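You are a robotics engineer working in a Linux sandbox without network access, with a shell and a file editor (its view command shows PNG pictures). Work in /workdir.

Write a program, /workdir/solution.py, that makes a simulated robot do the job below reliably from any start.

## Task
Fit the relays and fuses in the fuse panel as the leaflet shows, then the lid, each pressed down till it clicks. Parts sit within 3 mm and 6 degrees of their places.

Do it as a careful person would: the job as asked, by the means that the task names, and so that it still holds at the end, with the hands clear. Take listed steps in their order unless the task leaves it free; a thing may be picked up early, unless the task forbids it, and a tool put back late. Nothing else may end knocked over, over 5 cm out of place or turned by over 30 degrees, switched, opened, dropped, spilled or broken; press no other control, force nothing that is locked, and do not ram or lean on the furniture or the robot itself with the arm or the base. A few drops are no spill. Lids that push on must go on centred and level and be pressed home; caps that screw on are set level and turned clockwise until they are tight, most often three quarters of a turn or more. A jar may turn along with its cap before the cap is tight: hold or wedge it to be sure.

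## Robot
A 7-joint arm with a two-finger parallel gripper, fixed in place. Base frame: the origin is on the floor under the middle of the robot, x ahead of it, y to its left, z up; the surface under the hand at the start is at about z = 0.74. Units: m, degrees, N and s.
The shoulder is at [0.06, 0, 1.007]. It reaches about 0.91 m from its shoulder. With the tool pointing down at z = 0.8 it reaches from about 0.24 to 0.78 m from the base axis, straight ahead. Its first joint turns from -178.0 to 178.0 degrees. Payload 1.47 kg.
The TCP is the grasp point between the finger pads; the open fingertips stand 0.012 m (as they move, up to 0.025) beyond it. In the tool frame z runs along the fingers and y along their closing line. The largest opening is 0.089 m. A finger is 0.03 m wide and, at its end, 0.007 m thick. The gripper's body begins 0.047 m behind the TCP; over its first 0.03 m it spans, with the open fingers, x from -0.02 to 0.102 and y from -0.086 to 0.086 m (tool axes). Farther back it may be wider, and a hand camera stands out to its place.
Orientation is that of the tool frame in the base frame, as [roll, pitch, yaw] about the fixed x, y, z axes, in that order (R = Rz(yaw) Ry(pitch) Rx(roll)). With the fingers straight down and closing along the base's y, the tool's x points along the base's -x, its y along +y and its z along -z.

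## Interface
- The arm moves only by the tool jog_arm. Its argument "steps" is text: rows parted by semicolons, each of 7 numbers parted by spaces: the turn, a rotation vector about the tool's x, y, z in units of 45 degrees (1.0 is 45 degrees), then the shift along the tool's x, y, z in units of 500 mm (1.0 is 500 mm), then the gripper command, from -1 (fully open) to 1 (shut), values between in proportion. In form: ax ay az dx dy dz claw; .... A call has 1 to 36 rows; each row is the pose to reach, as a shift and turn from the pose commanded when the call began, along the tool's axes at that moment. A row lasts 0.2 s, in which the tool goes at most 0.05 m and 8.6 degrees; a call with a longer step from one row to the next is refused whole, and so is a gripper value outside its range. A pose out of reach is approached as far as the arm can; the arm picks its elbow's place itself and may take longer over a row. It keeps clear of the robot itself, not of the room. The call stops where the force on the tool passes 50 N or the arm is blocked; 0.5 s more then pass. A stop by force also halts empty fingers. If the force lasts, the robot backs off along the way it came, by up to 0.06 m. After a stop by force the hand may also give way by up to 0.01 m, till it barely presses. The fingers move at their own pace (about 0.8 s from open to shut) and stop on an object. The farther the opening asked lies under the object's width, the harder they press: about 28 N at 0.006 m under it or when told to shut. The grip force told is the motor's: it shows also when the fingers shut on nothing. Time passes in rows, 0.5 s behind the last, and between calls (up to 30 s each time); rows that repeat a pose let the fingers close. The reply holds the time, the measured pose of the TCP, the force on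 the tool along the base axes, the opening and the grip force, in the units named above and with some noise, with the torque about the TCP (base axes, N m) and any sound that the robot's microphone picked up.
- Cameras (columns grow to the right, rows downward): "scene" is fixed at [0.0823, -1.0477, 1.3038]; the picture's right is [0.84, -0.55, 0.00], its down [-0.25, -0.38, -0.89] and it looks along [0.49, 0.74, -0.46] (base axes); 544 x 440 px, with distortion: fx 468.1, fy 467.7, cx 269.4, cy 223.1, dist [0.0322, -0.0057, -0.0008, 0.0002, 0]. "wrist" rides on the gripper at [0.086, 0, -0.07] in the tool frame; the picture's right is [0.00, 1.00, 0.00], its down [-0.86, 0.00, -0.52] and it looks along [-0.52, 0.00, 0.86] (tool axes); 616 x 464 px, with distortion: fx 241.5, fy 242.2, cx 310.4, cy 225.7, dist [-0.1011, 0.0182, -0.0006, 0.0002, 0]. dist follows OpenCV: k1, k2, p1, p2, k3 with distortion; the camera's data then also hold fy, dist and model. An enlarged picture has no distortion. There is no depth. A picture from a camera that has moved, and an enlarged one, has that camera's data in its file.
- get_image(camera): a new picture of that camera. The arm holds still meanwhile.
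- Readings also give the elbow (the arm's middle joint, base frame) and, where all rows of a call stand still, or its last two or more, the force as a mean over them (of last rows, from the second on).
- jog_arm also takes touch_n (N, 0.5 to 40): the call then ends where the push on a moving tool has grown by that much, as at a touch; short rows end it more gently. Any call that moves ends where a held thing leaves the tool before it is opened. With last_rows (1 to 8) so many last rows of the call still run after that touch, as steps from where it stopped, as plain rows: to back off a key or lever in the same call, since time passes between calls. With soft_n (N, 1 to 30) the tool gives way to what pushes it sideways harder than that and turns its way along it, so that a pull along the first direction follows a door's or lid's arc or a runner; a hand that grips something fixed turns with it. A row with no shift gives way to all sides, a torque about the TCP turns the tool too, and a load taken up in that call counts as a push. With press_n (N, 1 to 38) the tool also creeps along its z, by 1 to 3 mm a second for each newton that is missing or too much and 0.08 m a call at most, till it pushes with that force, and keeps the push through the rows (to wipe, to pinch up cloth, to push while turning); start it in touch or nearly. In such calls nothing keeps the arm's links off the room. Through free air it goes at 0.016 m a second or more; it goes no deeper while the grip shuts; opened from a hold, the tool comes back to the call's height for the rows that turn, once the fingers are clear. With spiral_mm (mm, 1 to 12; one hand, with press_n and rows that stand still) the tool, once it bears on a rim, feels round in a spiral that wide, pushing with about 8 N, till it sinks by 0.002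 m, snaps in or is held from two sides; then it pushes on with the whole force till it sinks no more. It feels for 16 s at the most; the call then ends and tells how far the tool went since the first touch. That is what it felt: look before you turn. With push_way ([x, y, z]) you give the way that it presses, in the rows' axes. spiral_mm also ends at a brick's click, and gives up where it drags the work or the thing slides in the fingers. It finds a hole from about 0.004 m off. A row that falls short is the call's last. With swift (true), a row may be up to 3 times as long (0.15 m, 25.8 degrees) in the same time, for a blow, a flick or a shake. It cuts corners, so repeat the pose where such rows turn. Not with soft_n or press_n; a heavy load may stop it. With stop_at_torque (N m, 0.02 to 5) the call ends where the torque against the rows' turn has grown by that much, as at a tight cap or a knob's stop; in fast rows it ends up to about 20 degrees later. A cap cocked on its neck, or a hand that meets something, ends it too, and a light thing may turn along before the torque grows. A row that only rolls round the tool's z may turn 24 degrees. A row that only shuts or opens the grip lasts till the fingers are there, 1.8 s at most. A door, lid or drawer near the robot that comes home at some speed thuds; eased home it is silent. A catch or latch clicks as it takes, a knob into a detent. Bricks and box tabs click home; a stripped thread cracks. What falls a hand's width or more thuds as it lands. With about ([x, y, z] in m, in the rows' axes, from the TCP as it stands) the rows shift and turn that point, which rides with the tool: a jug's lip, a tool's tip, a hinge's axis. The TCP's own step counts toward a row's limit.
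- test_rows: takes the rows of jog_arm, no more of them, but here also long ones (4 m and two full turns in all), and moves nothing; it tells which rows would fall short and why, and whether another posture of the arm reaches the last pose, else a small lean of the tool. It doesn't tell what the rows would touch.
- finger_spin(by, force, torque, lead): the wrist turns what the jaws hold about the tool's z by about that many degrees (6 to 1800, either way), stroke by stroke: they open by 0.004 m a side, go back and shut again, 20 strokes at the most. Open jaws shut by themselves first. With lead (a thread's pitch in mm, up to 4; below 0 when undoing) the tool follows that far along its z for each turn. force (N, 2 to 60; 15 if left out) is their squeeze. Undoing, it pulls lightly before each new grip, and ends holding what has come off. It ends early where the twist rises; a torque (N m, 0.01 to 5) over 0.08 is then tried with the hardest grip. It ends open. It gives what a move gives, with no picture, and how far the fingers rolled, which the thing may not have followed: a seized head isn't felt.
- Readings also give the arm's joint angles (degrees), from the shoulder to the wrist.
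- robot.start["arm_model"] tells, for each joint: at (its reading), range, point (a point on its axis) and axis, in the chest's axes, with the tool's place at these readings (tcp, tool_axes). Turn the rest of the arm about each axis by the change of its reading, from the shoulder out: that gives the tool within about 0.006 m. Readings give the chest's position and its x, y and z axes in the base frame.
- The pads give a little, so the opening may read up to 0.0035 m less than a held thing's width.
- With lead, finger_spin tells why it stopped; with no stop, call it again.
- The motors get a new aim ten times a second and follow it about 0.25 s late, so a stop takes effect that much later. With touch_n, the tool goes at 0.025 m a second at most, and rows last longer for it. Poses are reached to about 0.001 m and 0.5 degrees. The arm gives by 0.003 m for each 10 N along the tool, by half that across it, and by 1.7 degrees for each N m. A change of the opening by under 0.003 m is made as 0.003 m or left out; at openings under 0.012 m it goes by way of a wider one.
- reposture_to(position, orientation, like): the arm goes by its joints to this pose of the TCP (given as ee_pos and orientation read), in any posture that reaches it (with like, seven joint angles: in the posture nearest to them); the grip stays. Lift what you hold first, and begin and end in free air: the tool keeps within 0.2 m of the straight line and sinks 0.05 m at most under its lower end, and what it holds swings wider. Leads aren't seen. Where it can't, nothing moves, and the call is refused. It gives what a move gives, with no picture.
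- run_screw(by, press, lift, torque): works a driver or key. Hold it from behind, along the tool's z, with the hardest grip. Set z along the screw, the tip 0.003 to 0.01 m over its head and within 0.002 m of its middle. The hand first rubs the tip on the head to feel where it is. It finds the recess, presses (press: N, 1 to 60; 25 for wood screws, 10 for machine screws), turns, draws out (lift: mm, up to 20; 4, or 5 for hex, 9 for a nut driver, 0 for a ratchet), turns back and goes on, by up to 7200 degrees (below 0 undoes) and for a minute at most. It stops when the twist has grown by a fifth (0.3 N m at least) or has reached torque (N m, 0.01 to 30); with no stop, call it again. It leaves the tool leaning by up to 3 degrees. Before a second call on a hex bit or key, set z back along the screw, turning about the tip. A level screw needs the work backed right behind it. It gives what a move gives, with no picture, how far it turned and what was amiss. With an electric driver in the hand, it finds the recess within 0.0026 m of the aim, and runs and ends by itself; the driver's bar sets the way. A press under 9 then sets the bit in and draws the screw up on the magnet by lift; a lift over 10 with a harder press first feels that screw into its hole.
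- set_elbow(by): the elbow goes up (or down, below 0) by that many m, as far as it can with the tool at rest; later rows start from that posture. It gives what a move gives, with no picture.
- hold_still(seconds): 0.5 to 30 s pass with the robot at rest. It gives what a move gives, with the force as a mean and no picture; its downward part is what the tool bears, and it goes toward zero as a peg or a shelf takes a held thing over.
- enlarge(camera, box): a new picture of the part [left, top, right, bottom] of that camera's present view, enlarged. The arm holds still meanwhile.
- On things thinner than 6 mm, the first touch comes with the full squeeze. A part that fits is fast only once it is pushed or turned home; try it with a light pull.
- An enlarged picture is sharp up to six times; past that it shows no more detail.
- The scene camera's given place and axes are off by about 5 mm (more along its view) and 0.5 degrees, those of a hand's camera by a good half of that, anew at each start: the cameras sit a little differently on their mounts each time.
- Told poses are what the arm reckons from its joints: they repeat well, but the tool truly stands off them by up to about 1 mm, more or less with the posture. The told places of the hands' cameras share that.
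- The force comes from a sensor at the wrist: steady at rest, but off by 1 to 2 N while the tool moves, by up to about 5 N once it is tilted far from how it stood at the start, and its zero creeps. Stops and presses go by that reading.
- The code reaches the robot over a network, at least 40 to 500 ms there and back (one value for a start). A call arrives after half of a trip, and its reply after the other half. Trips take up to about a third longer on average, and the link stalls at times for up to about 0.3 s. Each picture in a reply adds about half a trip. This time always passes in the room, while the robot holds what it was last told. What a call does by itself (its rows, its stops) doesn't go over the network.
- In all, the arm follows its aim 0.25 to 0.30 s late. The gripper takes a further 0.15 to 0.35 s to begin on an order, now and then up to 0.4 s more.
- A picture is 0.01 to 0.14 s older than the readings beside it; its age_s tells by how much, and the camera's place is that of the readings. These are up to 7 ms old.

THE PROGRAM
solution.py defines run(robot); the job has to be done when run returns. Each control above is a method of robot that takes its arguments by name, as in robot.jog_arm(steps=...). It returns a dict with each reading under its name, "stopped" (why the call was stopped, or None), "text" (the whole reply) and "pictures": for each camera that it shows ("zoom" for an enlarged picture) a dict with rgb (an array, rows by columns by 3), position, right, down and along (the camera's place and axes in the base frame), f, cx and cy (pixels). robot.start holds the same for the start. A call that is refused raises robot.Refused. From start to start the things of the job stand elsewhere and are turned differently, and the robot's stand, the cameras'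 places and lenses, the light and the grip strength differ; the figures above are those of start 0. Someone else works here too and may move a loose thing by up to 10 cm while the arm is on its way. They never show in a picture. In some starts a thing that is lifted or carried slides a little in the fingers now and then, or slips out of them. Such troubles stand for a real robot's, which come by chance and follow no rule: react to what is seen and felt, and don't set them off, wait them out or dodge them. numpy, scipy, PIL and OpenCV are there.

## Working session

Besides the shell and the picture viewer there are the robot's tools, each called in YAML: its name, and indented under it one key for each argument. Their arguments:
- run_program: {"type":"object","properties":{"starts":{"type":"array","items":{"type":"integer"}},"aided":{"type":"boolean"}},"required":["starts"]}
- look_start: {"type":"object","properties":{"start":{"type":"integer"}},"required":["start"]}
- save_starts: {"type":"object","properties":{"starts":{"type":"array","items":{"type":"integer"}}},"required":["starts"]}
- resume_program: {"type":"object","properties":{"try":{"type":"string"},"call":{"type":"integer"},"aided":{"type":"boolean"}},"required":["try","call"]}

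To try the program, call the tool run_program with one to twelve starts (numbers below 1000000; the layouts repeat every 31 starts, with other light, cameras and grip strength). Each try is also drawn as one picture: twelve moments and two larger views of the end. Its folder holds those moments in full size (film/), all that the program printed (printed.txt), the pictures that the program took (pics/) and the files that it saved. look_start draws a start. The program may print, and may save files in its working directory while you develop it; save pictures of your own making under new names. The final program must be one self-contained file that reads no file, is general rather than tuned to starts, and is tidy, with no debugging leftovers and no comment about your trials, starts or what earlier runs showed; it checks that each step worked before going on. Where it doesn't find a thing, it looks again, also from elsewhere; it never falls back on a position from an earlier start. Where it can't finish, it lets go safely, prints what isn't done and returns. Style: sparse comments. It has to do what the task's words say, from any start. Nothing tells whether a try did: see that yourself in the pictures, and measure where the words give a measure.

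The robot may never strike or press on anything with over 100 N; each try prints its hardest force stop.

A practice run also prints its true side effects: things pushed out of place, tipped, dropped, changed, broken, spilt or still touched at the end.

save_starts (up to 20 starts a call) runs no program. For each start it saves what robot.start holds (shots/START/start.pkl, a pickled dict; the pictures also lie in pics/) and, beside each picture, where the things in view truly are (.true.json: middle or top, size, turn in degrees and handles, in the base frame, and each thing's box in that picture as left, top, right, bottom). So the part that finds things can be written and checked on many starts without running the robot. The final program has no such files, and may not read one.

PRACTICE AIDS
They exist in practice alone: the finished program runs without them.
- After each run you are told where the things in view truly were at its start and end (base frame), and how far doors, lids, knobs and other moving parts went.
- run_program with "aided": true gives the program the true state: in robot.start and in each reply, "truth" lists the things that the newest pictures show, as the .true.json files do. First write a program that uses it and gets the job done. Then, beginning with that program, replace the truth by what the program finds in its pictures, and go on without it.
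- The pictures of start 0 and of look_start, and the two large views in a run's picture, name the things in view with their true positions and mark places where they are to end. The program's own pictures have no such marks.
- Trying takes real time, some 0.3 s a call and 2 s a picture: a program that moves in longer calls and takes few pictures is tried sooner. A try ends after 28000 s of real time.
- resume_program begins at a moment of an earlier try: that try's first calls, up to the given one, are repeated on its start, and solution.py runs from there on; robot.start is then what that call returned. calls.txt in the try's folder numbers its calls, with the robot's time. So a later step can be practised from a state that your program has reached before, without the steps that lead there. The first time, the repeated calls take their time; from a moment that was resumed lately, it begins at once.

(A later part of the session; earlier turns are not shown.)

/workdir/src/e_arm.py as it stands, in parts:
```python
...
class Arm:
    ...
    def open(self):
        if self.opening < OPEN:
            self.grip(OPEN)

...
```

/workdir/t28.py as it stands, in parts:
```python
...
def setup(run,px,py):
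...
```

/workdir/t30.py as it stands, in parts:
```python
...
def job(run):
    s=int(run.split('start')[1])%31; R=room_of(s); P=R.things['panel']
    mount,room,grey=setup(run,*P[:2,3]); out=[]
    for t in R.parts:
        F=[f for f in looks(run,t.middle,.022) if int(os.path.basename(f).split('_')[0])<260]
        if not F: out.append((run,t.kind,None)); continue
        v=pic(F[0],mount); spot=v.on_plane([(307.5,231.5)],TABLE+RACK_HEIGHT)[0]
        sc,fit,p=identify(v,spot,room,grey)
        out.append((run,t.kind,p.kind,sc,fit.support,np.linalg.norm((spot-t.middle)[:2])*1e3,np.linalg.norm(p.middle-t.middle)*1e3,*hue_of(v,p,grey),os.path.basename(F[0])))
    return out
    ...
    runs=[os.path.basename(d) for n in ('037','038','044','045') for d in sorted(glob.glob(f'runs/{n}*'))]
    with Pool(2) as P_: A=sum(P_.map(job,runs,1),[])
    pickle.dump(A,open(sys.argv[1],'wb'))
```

```bash
cd /workdir; cat src/g_parts.py; cat src/h_eyes.py
```

```text
# ------------------------------------------------------------- loose parts

def local_median(image, known, size):
    """The median round each cell, with unknown cells filled in from the known ones."""
    weight = known.astype(np.float32)[..., None]
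    blurred = cv2.GaussianBlur(np.dstack([image * weight, weight]), (0, 0), size / 2)
    filled = np.where(known[..., None], image, blurred[..., :3] / (blurred[..., 3:] + 1e-9))
    return cv2.medianBlur(np.clip((filled - 2) * 70, 0, 255).astype(np.uint8), size) / 70 + 2


def oddness(view, room):
    """How much each spot of the table and the racks differs from its surroundings, and how well it is seen."""
    plan = Plan(view, TABLE + RACK_HEIGHT)
    known = plan.valid & ~plan.covered(grown(room.boxes(), 2 * MM), 1)
    change = plan.log - local_median(plan.log, known, 31)
    for name in {"fuse rack", "relay rack"} & set(room.things):
        x, y, _ = np.abs(np.moveaxis(apply(inverse(room.things[name]), plan.points), -1, 0)) / MM
        top = (x < RANGES[name][0][0][1] - 3) & (y < RANGES[name][0][1][1] - 3) & plan.valid
        top &= ~plan.covered(room.boxes(name), 1)
        if top.any():
            change[top] = (cv2.medianBlur(plan.log, 3) - np.median(plan.log[top], axis=0))[top]
            known |= top
    light = change.mean(2)
    odd = np.minimum(np.abs(light) + 1.5 * np.linalg.norm(change - light[..., None], axis=2), 0.5)
    seen = cv2.GaussianBlur(known.astype(np.float32), (0, 0), 2.7)
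    return cv2.GaussianBlur((odd * known).astype(np.float32), (0, 0), 2.7), seen, plan.points


def spots_to_see(views, room, least=0.07):
    """Places where something small seems to lie, as (score, point), the plainest first."""
    odd, seen, points = zip(*(oddness(view, room) for view in views))
    score = sum(odd) / (sum(seen) + 0.25)
    clutter = cv2.medianBlur(np.clip(score * 400, 0, 255).astype(np.uint8), 41) / 400
    score -= 1.5 * clutter
    radius = np.linalg.norm(points[0][..., :2], axis=2)
    x, y, _ = np.abs(np.moveaxis(apply(inverse(room.things["panel"]), points[0]), -1, 0))
    score *= (radius > 0.25) * (radius < 0.95) * np.where((x < 0.34) & (y < 0.64), 1, 0.5)
    return [(value, points[0][at]) for value, at in peaks(score, 0.024 / Plan.CELL, least)]


def rest_poses(part, spot, room):
    """The ways a part can rest near a spot, as (pose, how far to search in mm)."""
    level, rolls = TABLE, range(0, 180, 30 if part.round else 90)
    found = []
    for name, seats in (("fuse rack", RACK_SLOTS), ("relay rack", RACK_PAIRS)):
        rack = room.things[name]
        if part.fuse == (name == "fuse rack"):
            found += [(rack @ seat, 3) for seat in seats if np.linalg.norm((rack @ seat)[:2, 3] - spot[:2]) < 0.03]
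        if room.over(name, spot):
            level += RACK_HEIGHT
    found += [(shift(z=level - TABLE) @ part.laid(spot, yaw, roll), 24 if part.round else 15)
              for yaw in range(0, 360, 10) for roll in rolls]
    ends = [shift(z=part.height) @ turn(EX, 180)]
    if not part.fuse:
        ends.append(shift(z=part.blade))
    elif level > TABLE:
        ends.append(np.eye(4))
    found += [(shift(*spot[:2], level) @ turn(EZ, yaw) @ end, 15) for yaw in range(0, 180, 10) for end in ends]
    return found


def fit_part(view, part, place):
    """Fits a resting part near a pose; a round one may have rolled."""
    middle = apply(place, part.pivot)

    def moved(x):
        return about(middle, twist(x)) @ place @ turn(EZ, x[6])

    spread = 0.002, 0.002, 0.0004, 0.004, 0.004, 0.08, 8 if part.round else 0.01
    fit = Fit(lambda x: [(view, part.shape, moved(x))], spread, (2.0, 1.3, 0.8, 0.5, 0.4))
    return fit, moved(fit.x)


def likely_poses(view, part, poses):
    """Fits at the best of these poses for each side that may be up, as (fit, pose); short searches all count."""
    guesses = [(*sweep(view, part.shape, place, (EX, EY), span, 1.5, 70), span) for place, span in poses]
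    guesses.sort(key=lambda guess: -guess[0])
    sides, fits = [], []
    for rank, (_, place, span) in enumerate(guesses):
        side = round(place[2, 2]), abs(place[2, 0]) > 0.7
        if rank < 3 or span < 10 or sides.count(side) < 2:
            sides += [side] * (span >= 10)
            fits.append(fit_part(view, part, place))
    return fits


def body_colours(view, part, low, high):
    """The colours on those faces of a part that the camera sees, between two heights in mm."""
    a, b = 0.7 * part.half
    eye = apply(inverse(part.place), view.camera[:3, 3])
    ticks = np.linspace(-1, 1, 7)
    u, z = (v.ravel() for v in np.meshgrid(ticks, np.linspace(low, high, 7) * MM))
    if abs(eye[0]) / part.half[0] > abs(eye[1]) / part.half[1]:
        points = np.c_[0 * u + np.sign(eye[0]) * part.half[0], b * u, z]
    else:
        points = np.c_[a * u, 0 * u + np.sign(eye[1]) * part.half[1], z]
    return view.colours(view.project(apply(part.place, points))) + 2


def kind_of(view, part, grey):
    """The kind that a fitted shape has by its colours, and whether they suit that shape."""
    body, base = body_colours(view, part, 9, 19), body_colours(view, part, 1.5, 4.5)
    tint = np.median(body, axis=0) / grey
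    hue = np.degrees(np.arctan2(3 ** 0.5 * (tint[1] - tint[2]), 2 * tint[0] - tint[1] - tint[2]))
    colour = min(HUES, key=lambda name: abs(wrap(hue - HUES[name])))
    saturation = np.ptp(tint) / tint.max()
    ring = view.colours(view.project([part.middle + apply(turn(EZ, a), 0.036 * EX) for a in range(0, 360, 6)]))
    light = np.median(body.mean(1)) / np.sqrt(np.median(ring.mean(1)) * grey.mean())
    shine = np.percentile(body.mean(1), 80) / np.median(base.mean(1))
    view.features = hue % 360, saturation, light, shine  # DEV
    if part.fuse:
        return (colour, saturation > 0.2) if colour in FUSES else ("blue", False)
    if part.round:
        return "flasher", saturation < 0.35 and shine > 1.35
    if saturation > 0.3:
        return "purple", colour == "purple"
    return "white" if light > 1.0 else "black", shine < 1.5


def judge(view, blank, room, grey, refit):
    """A fitted shape as the kind of part that its colours show: (score, fit, part)."""
    kind, suits = kind_of(view, blank, grey)
    part = Part(kind, blank.place)
    fit, part.place = refit(part)
    fit.features = view.features  # DEV
    doubts = 30 * (not suits) + 20 * bool(room.displaced(part)) + 6 * (abs(part.place[2, 0]) > 0.7)
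    return fit.evidence - doubts - 1000 * (not room.holds(part)), fit, part


def identify(view, spot, room, grey, expected=None):
    """The likeliest part to rest near a spot, as (score, fit, part)."""
    found = []
    for family in FAMILIES:
        blank = Part(family, None)
        poses = rest_poses(blank, spot, room)
        if expected is not None and expected.fuse == blank.fuse:
            poses.append((expected.place, 6))
        for _, blank.place in likely_poses(view, blank, poses):
            found.append(judge(view, blank, room, grey, lambda part: fit_part(view, part, part.place)))
    view.found = [(round(s), p.kind, round(f.support, 2), round(p.place[2, 2]), 0) for s, f, p in sorted(found, key=lambda f: -f[0])]  # DEV
    return max(found, key=lambda option: option[0])


# ------------------------------------------------------ parts in any pose

def stances(count, rolls):
    """Evenly spread ways in which a thing may be turned."""
    for k in range(count):
        slant = np.degrees(np.arccos(1 - (2 * k + 1) / count))
        yield from (turn(EZ, 137.5 * k) @ turn(EY, slant) @ turn(EZ, roll + 7 * k) for roll in rolls)


def fit_loose(views, thing, place, reaches):
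    """Fits a thing to several views at once, each of which may be a little off."""
    middle = apply(place, thing.pivot)
    ways = [view.crosswise(middle) for view in views]

    def scene(x):
        moved = about(middle, twist(x)) @ place
        return [(view, thing.shape, pose(x[6 + 2 * k:8 + 2 * k] @ ways[k]) @ moved) for k, view in enumerate(views)]

    fit = Fit(scene, [0.003] * 3 + [0.12] * 3 + [0.0002] * 2 * len(views), reaches)
    return fit, about(middle, twist(fit.x)) @ place


def any_poses(views, thing, spot, turns, span=22):
    """Fits of a thing that lies somehow within `span` mm of a spot, as (fit, pose), the best first."""
    ticks = np.arange(-span, span + 1, 2.0)
    offsets = np.array([o for o in itertools.product(ticks, repeat=3) if np.linalg.norm(o) <= span])
    ways = [view.crosswise(spot) for view in views]
    flats = [np.unique(2 * np.round(offsets @ way.T / 2), axis=0, return_inverse=True) for way in ways]
    guesses = []
    for turned in turns:
        place = pose(spot) @ turned @ pose(-thing.pivot)
        scores = sum(edge_scores(view, thing.shape, place, way, flat, 2, 50)[index.ravel()]
                     for view, way, (flat, index) in zip(views, ways, flats))
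        guesses.append((scores.max(), pose(offsets[scores.argmax()] * MM) @ place))
    guesses.sort(key=lambda guess: -guess[0])
    fits = [fit_loose(views, thing, place, (3, 2, 1.3, 0.8)) for _, place in guesses[:40]]
    fits.sort(key=lambda found: -found[0].evidence)
    fits = [fit_loose(views, thing, place, (1.5, 1, 0.7, 0.5, 0.4)) for _, place in fits[:12]]
    return sorted(fits, key=lambda found: -found[0].evidence)


def make_out(views, spot, families, room, grey):
    """The part that several views show near a spot, however it leans; or None."""
    found = []

    def refit(part):
        return fit_loose(views, part, part.place, (0.6, 0.4))

    for _ in range(2):
        for family in families:
            blank = Part(family, None)
            for _, blank.place in any_poses(views, blank, spot, stances(110, range(0, 180, 20))):
                view = max(views, key=lambda view: len(Outline(view, blank.shape, blank.place).points))
                found.append(judge(view, blank, room, grey, refit))
        found.sort(key=lambda option: -option[0])
        if not found or found[0][0] < 0 or np.linalg.norm(found[0][2].middle - spot) < 10 * MM:
            break
        spot = found[0][2].middle
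    trace("make_out", spot * 1e3, [(round(s), p.kind, round(f.support, 2), round(p.place[2, 2], 2)) for s, f, p in found[:3]], found and (found[0][1].features, truly(found[0][2].place, found[0][2])))  # DEV
    for k, view in enumerate(views): keep(f"study{k}", view, *[(p.kind, p.place) for _, _, p in found[:1]], spot=spot, families=families, room=plain_room(room), grey=grey, truth=truth_now())  # DEV
    return next((part for score, fit, part in found[:1] if score > 15 * len(views) and fit.support > 0.55), None)


def make_out_lid(views, spot, yaw):
    """The pose of the lid that several views show near a spot, however it leans; or None."""
    lid = Lid(None)
    leans = [turn(turn(EZ, bearing)[:3, 0], slant) for slant in (10, 22, 34) for bearing in range(0, 360, 45)]
    turns = [lean @ turn(EZ, yaw + swing) for lean in [np.eye(4)] + leans for swing in range(-24, 25, 8)]
    fit, place = any_poses(views, lid, spot, turns, 56)[0]
    trace("lid fit", fit.support, fit.evidence, show(place), truly(place, lid))  # DEV
    return place if fit.support > 0.6 and fit.evidence > 20 * len(views) else None


def new_edges(view, before, height):
    """Where a picture has edges that an earlier one from nearly the same place has not, from 0 to 1."""
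    grid = np.stack(np.meshgrid(*map(np.arange, view.size)), -1)
    pixels = before.project(view.on_plane(grid, height)).reshape(grid.shape)
    new, old = (np.dstack(np.gradient(np.log(cv2.GaussianBlur(image, (0, 0), 1.4) + 15), axis=(0, 1)))
                for image in (view.rgb, before.colours(pixels)))
    unlike = np.min([np.linalg.norm(new - np.roll(old, step, (0, 1)), axis=2)
                     for step in itertools.product((-1, 0, 1), repeat=2)], 0)
    strength = np.linalg.norm(new, axis=2)
    fresh = np.minimum(strength, 1.5 * unlike - 0.5 * strength) / (0.008 + 2 * np.median(unlike))
    return cv2.medianBlur((np.clip(fresh - 1, 0, 1) * before.inside(pixels, 2)).astype(np.float32), 5)


def changed_spots(views, masks, place, ranges):
    """Points in a box round which these views show new edges, the plainest first."""
    points = apply(place, np.stack(np.meshgrid(*(np.arange(*span, 3) for span in ranges)), -1) * MM).reshape(-1, 3)
    shares = []
    for view, mask in zip(views, masks):
        blur = 15 * MM * view.focal[0] / np.linalg.norm(place[:3, 3] - view.camera[:3, 3])
        columns, rows = np.clip(view.project(points), 0, view.size - 1).astype(int).T
        shares.append(cv2.GaussianBlur(mask, (0, 0), blur, borderType=cv2.BORDER_CONSTANT)[rows, columns])
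    score = np.mean(shares, 0) + np.median(shares, 0) + np.min(shares, 0)
    spots = []
    while score.max() > 0.12 and len(spots) < 2:
        spots.append(points[score.argmax()])
        trace("changed", spots[-1] * 1e3, score.max())  # DEV
        score[np.linalg.norm((points - spots[-1])[:, :2], axis=1) < 0.03] = 0
    return spots


# ----------------------------------------------------------------- looking

OUTLOOKS = [[(0.6, 0), (0.6, -25), (0.6, -50), (0.6, 22), (0.6, 44)],
            [(0.45, 62), (0.42, 37), (0.4, 11), (0.4, -12), (0.42, -37), (0.45, -62)],
            [(0.7, -55), (0.7, -33), (0.66, -10), (0.66, 10), (0.7, 32), (0.65, 55)]]
CATCHES = {"panel": ((-80, 81), (-135, 136), (-30, 50)), "lid": ((-60, 61), (-114, 115), (63, 90))}


class Eyes:
    """Finds the things of the job with the wrist camera."""

    def __init__(self, arm, room):
        self.arm, self.room = arm, room
        self.grey = np.ones(3)
        self.rounds = 0
        self.before, self.bare = {}, []

    def overviews(self):
        """Pictures of the whole table, each time from other places."""
        arm, views = self.arm, []
        arm.open()
        for radius, bearing in OUTLOOKS[self.rounds % len(OUTLOOKS)]:
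            try:
                arm.travel(aimed(apply(turn(EZ, bearing), (radius, 0, TABLE)), 0.42, bearing, 33))
            except Failed:
                continue
            views.append(arm.look())
            keep("over", views[-1])  # DEV
        self.rounds += 1
        return views

    def go_over(self, point, distance, without, turned, leaning):
        """Brings the camera to where it has a free, slanting view of a point, about so turned and leaning."""
        arm = self.arm
        arm.open()
        obstacles = self.room.boxes()
        screens = self.room.large_boxes(without)
        rim = point + np.array([(x, y, 0) for x in (-0.018, 0.018) for y in (-0.018, 0.018)])
        options = []
        for lean, swing in itertools.product((4, 14, 24, 38, 50, -8, -18), range(-120, 121, 30)):
            tool = aimed(point, distance, heading(point) + swing, lean, 10)
            hidden = behind(screens, (tool @ CAMERA)[:3, 3], rim).sum()
            options.append((abs(lean - leaning) + 0.15 * abs(swing - turned) + 15 * hidden, arm.lifted(tool)))
        for _, tool in sorted(options, key=lambda option: option[0]):
            if clearance(tool, OPEN, obstacles) > 0.01 and arm.posture(tool, obstacles, 10) is not None:
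                return arm.travel(tool)
        raise Failed("there is no place to look from")

    def zoom(self, point, radius, without=None):
        """An enlarged picture, with what is known to hide things in it."""
        view = self.arm.zoom(point, radius)
        view.screen(grown(self.room.large_boxes(without, "panel"), -MM),
                    *(boxes(part.place, part.ranges) for part in self.room.seated))
        if "panel" in self.room.things:
            panel = self.room.things["panel"]
            view.screen(grown(boxes(panel, RANGES["panel"][:2]), -MM), boxes(panel, RIMS))
        return view

    def close_up(self, point, radius, distance=0.22, without=None, turned=0, leaning=4):
        """An enlarged picture of a point from nearby, or None."""
        try:
            self.go_over(point, distance, without, turned, leaning)
        except Failed:
            return None
        return self.zoom(point, radius, without)

    def around(self, point, radius, distance=0.22, without=None):
        """Pictures of a point from three sides."""
        views = [self.close_up(point, radius, distance, without, *side) for side in ((-60, -8), (0, 50), (60, -8))]
        return [view for view in views if view]

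    def drift(self, view, name):
        """The move that brings the panel or the fuse rack to where this view shows it."""
        place = self.room.things[name]
        fit = Fit(lambda x: [(view, FIXTURES[name].shape, place @ slide(x))], (0.002, 0.002, 0.005, 1e-6))
        trace("drift", show(slide(fit.x)), fit.support, fit.seen)  # DEV
        keep("drift", view, (name.upper().replace(" ", "_"), place @ slide(fit.x)))  # DEV
        return place @ slide(fit.x) @ inverse(place) if fit.support > 0.5 and fit.seen > 25 else np.eye(4)

    def recheck(self, thing):
        """Makes sure from here that a thing is still in its place, and refines that place."""
        view = self.zoom(apply(thing.place, thing.pivot), 0.8 * thing.radius, thing.kind)
        if thing.kind == "lid":
            fit, place = fit_level(view, LID, thing.place, 5, height=0.0003)
        else:
            fit, place = fit_part(view, thing, sweep(view, thing.shape, thing.place, (EX, EY), 5, 0.7)[1])
        distance, angle = gap(place, thing.place)
        trace("recheck", thing.name, fit.support, fit.evidence, show(inverse(thing.place) @ place), thing.kind == "lid" or (kind_of(view, Part(thing.kind, place), self.grey), np.round(view.features, 2)))  # DEV
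        keep("recheck", view, (thing.kind, place))  # DEV
        least = 0.55 if thing.kind == "lid" or thing.level == TABLE else 0.45
        if fit.support < least or distance > 5 * MM or angle > 8:
            raise Failed(f"the {thing.name} is not where it was")
        thing.place = place

    def confirm(self, name, place, turned=0):
        """Looks closely at a large thing; tells whether it is there."""
        fixture = FIXTURES[name]
        middle = np.r_[place[:2, 3], fixture.height]
        view = self.close_up(middle, 0.15, 0.27, name, turned)
        if not view:
            return False
        fit, place = fit_level(view, fixture.shape, place, height=0.0003)
        trace("confirm", name, fit.support, fit.evidence, show(place))  # DEV
        keep("confirm", view, (name.upper().replace(" ", "_"), place))  # DEV
        if fit.support > 0.6 and fit.evidence > 30:
            self.room.things[name] = place
            return True
        return False

    def candidates(self, name, views):
        """Where a large thing may stand, the likeliest place first."""
        screens = grown(self.room.large_boxes(name), 4 * MM)
        fits = sorted((f for view in views for f in FIXTURES[name].find(view, screens)), key=lambda f: -f[0].evidence)
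        places = []
        for fit, place in fits:
            if fit.support > 0.45 and all(np.dot(gap(place, other), (200, 0.1)) > 2 for other in places):
                places.append(place)
        return places[:4]

    def calibrate(self, place):
        """Finds the camera's mount from several views of the panel; tells whether the panel is there."""
        arm, sightings = self.arm, []
        for yaw, lean, distance in ((0, 33, 0.42), (90, 30, 0.24), (0, 10, 0.2), (-90, 0, 0.2), (-150, 0, 0.22)):
            try:
                arm.travel(aimed(place[:3, 3], distance, yaw, lean))
            except Failed:
                continue
            view = arm.zoom(place[:3, 3], 0.12)
            fit, seen = fit_free(view, PANEL, place)
            trace("cal", fit.support, fit.seen)  # DEV
            keep("cal", view, ("PANEL", seen))  # DEV
            if fit.support > 0.7:
                sightings.append((view, seen))
            elif not sightings:
                break
        if len(sightings) >= 3:
            arm.mount, self.room.things["panel"] = calibrate(sightings)
            trace("mount", show(arm.mount), "panel", show(self.room.things["panel"]))  # DEV
        return len(sightings) >= 3

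    def find_things(self, names):
        """Finds large things; gives the last overviews."""
        things = self.room.things
        for name in names:
            things.pop(name, None)
        for _ in OUTLOOKS:
            views = self.overviews()
            for name in [name for name in names if name not in things]:
                for view in views:
                    view.mount = self.arm.mount
                for place in self.candidates(name, views):
                    if name == "leaflet":
                        things[name] = place
                    if name in things or (self.calibrate(place) if name == "panel" else self.confirm(name, place)):
                        break
                if "panel" in names and name == "panel" and name not in things:
                    break
            if all(name in things for name in names):
                break
        return views

    def balance(self, views):
        """Takes the table's colour for grey."""
        plans = [Plan(view, TABLE) for view in views]
        screens = self.room.large_boxes()
        cells = [plan.log[plan.valid & ~plan.covered(screens, 3) & (np.abs(plan.points[..., 1]) < 0.5)]
                 for plan in plans]
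        self.grey = np.exp(np.median(np.concatenate(cells), axis=0)) - 6

    def study(self, spot, views=None, families=None):
        """A missing part that lies near a spot in whatever pose, or None."""
        views = views or self.around(spot, 0.055)
        families = families or sorted({family_of(kind) for kind in self.missing()})
        return make_out(views, spot, families, self.room, self.grey) if len(views) > 1 else None

    def examine(self, spot, expected=None, turned=0):
        """The part at a spot, from a close look, and from more of them if it is in doubt; or None."""
        view = self.close_up(spot, 0.05, turned=turned)
        if not view:
            return None
        score, fit, part = identify(view, spot, self.room, self.grey, expected)
        trace("examine", spot * 1e3, show(part.place), [f[:4] for f in view.found[:3]], view.found[0][4], truly(part.place, part))  # DEV
        keep("examine", view, (part.kind, part.place), spot=spot, grey=self.grey, things=dict(self.room.things))  # DEV
        if score > 15 and fit.support > 0.75:
            return part
        other = score > 10 and self.study(part.middle, families=FAMILIES[:1] if part.fuse else FAMILIES[1:])
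        return other or (part if score > 15 and fit.support > 0.6 else None)

    def watch(self, name):
        """Takes pictures of the panel or the lid, by which a part that falls on it can be told later."""
        place = self.room.things[name]
        top = apply(place, (0, 0, np.mean(CATCHES[name][2]) * MM))
        self.before[name] = place, top, self.around(top, 0.135, 0.27, name)

    def find_strays(self, name):
        """Looks for missing parts where the panel or the lid has changed since it was watched."""
        place, top, earlier = self.before[name]
        views, masks = [], []
        self.arm.open()
        for before in earlier:
            try:
                self.arm.travel(before.told @ inverse(CAMERA))
            except Failed:
                continue
            views.append(self.zoom(top, 0.135))
            masks.append(new_edges(views[-1], before, top[2]))
            keep(f"before{len(views)}", before); keep(f"after{len(views)}", views[-1], top=top, place=place, name=name)  # DEV
            views[-1].heed = cv2.dilate(masks[-1], np.ones((5, 5)))
        for spot in changed_spots(views, masks, place, CATCHES[name]) if views else ():
            if self.missing() and not self.known(spot, 0.015):
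                self.note(self.study(spot, views) or not self.room.over(name, spot) and self.examine(spot))

    def known(self, point, distance=0.022):
        return any(np.linalg.norm(part.middle[:2] - point[:2]) < distance for part in self.room.parts)

    def note(self, part):
        if part and not self.known(part.middle, 0.006):
            for other in self.room.displaced(part):
                self.room.remove(other)
            self.room.add(part)

    def review(self, thing):
        """Looks closely where a thing should be and notes what is there; tells whether it was found."""
        room = self.room
        room.remove(thing)
        if thing.kind == "lid":
            spot = np.r_[thing.middle[:2], TABLE + 0.1]
            views = self.around(spot, 0.17, 0.28)
            for k, view in enumerate(views): keep(f"lid{k}", view, spot=spot, place=thing.place, truth=truth_now())  # DEV
            if len(views) > 1 and (place := make_out_lid(views, spot, heading(thing.place[:3, 0]))) is not None:
                room.things["lid"] = place
            return "lid" in room.things
        before = list(room.parts)
        if room.over("panel", thing.middle, 0.01):
            self.find_strays("panel")
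        else:
            spot = np.minimum(thing.middle, (1, 1, TABLE + 0.035))
            self.note(self.examine(spot, thing) or self.examine(spot, thing, 90))
        found = [part for part in room.parts if part not in before and part.kind == thing.kind]
        for part in found:
            if part.upright and thing.upright and not part.fuse:
                rolls = [part.place, part.place @ turn(EZ, 90)]
                part.place = max(rolls, key=lambda place: abs(place[:3, 0] @ thing.place[:3, 0]))
        return bool(found)

    def missing(self):
        """The kinds of parts whose places are not known."""
        kinds = [kind for kind, _ in STEPS]
        for part in self.room.parts + self.room.seated:
            if part.kind in kinds:
                kinds.remove(part.kind)
        return kinds

    def surplus(self):
        """The loose parts of those kinds that were found too often."""
        wanted = [kind for kind, _ in STEPS]
        found = [part.kind for part in self.room.parts + self.room.seated]
        return [part for part in self.room.parts if found.count(part.kind) > wanted.count(part.kind)]

    def find_parts(self, views):
        """Looks closely at each spot that stands out in these overviews, till no part is missing."""
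        spots = spots_to_see(views, self.room)[:32]
        trace("spots", [(round(v, 2), *(p[:2] * 1e3).round().astype(int).tolist()) for v, p in spots if not self.known(p)])  # DEV
        spots.sort(key=lambda found: any(np.linalg.norm(found[1] - other) < 0.01 for other in self.bare))
        for _, spot in spots:
            if self.missing() and not self.known(spot):
                self.note(self.examine(spot))
                if not self.known(spot):
                    self.bare.append(spot)
        for part in self.surplus():
            self.room.remove(part)
            self.note(self.study(part.middle, families=FAMILIES))
        for spot in [spot for _, spot in spots if not self.known(spot)][:2]:
            if self.missing():
                raised = any(self.room.over(name, spot) for name in ("fuse rack", "relay rack"))
                self.note(self.study(spot + raised * RACK_HEIGHT * EZ))

    def search(self, afresh=False):
        """Looks for what is missing; if that fails, or `afresh`, it trusts no loose part's place."""
        room = self.room
        for attempt in range(len(OUTLOOKS) + 1):
            if afresh:
                room.parts = []
            for name in CATCHES:
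                if self.missing() and (afresh or attempt == 0):
                    self.find_strays(name)
            lid = room.things.get("lid")
            if self.missing() or lid is None:
                views = self.find_things(("lid",))
                if lid is not None:
                    room.things.setdefault("lid", lid)
                self.find_parts(views)
            if not self.missing():
                return
            afresh = attempt == 1

    def survey(self):
        views = self.find_things(FIXTURES)
        if len(self.room.things) < len(FIXTURES):
            raise Failed("not found: " + ", ".join(name for name in FIXTURES if name not in self.room.things))
        self.balance(views)
        for name in CATCHES:
            self.watch(name)
        self.find_parts(views)
```

```bash
cd /workdir; python3 - <<'EOF'
s=open('t30.py').read()
s=s.replace("    mount,room,grey=setup(run,*P[:2,3]); out=[]\n","    out=[]\n    try: mount,room,grey=setup(run,*P[:2,3])\n    except IndexError: return [(run,'nosetup',None)]\n")
s=s.replace("    with Pool(2) as P_: A=sum(P_.map(job,runs,1),[])\n    pickle.dump(A,open(sys.argv[1],'wb'))","    A=[]\n    with Pool(2) as P_:\n        for r in P_.imap_unordered(job,runs):\n            A+=r; pickle.dump(A,open(sys.argv[1],'wb'))")
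open('t30.py','w').write(s)
EOF
nproc; export OPENBLAS_NUM_THREADS=1; time python3 t30.py id_new.pkl
```

```text
2
Still running in the background as job /tmp/bash_jobs.1000/669b535f8600 (pid 11313).
```

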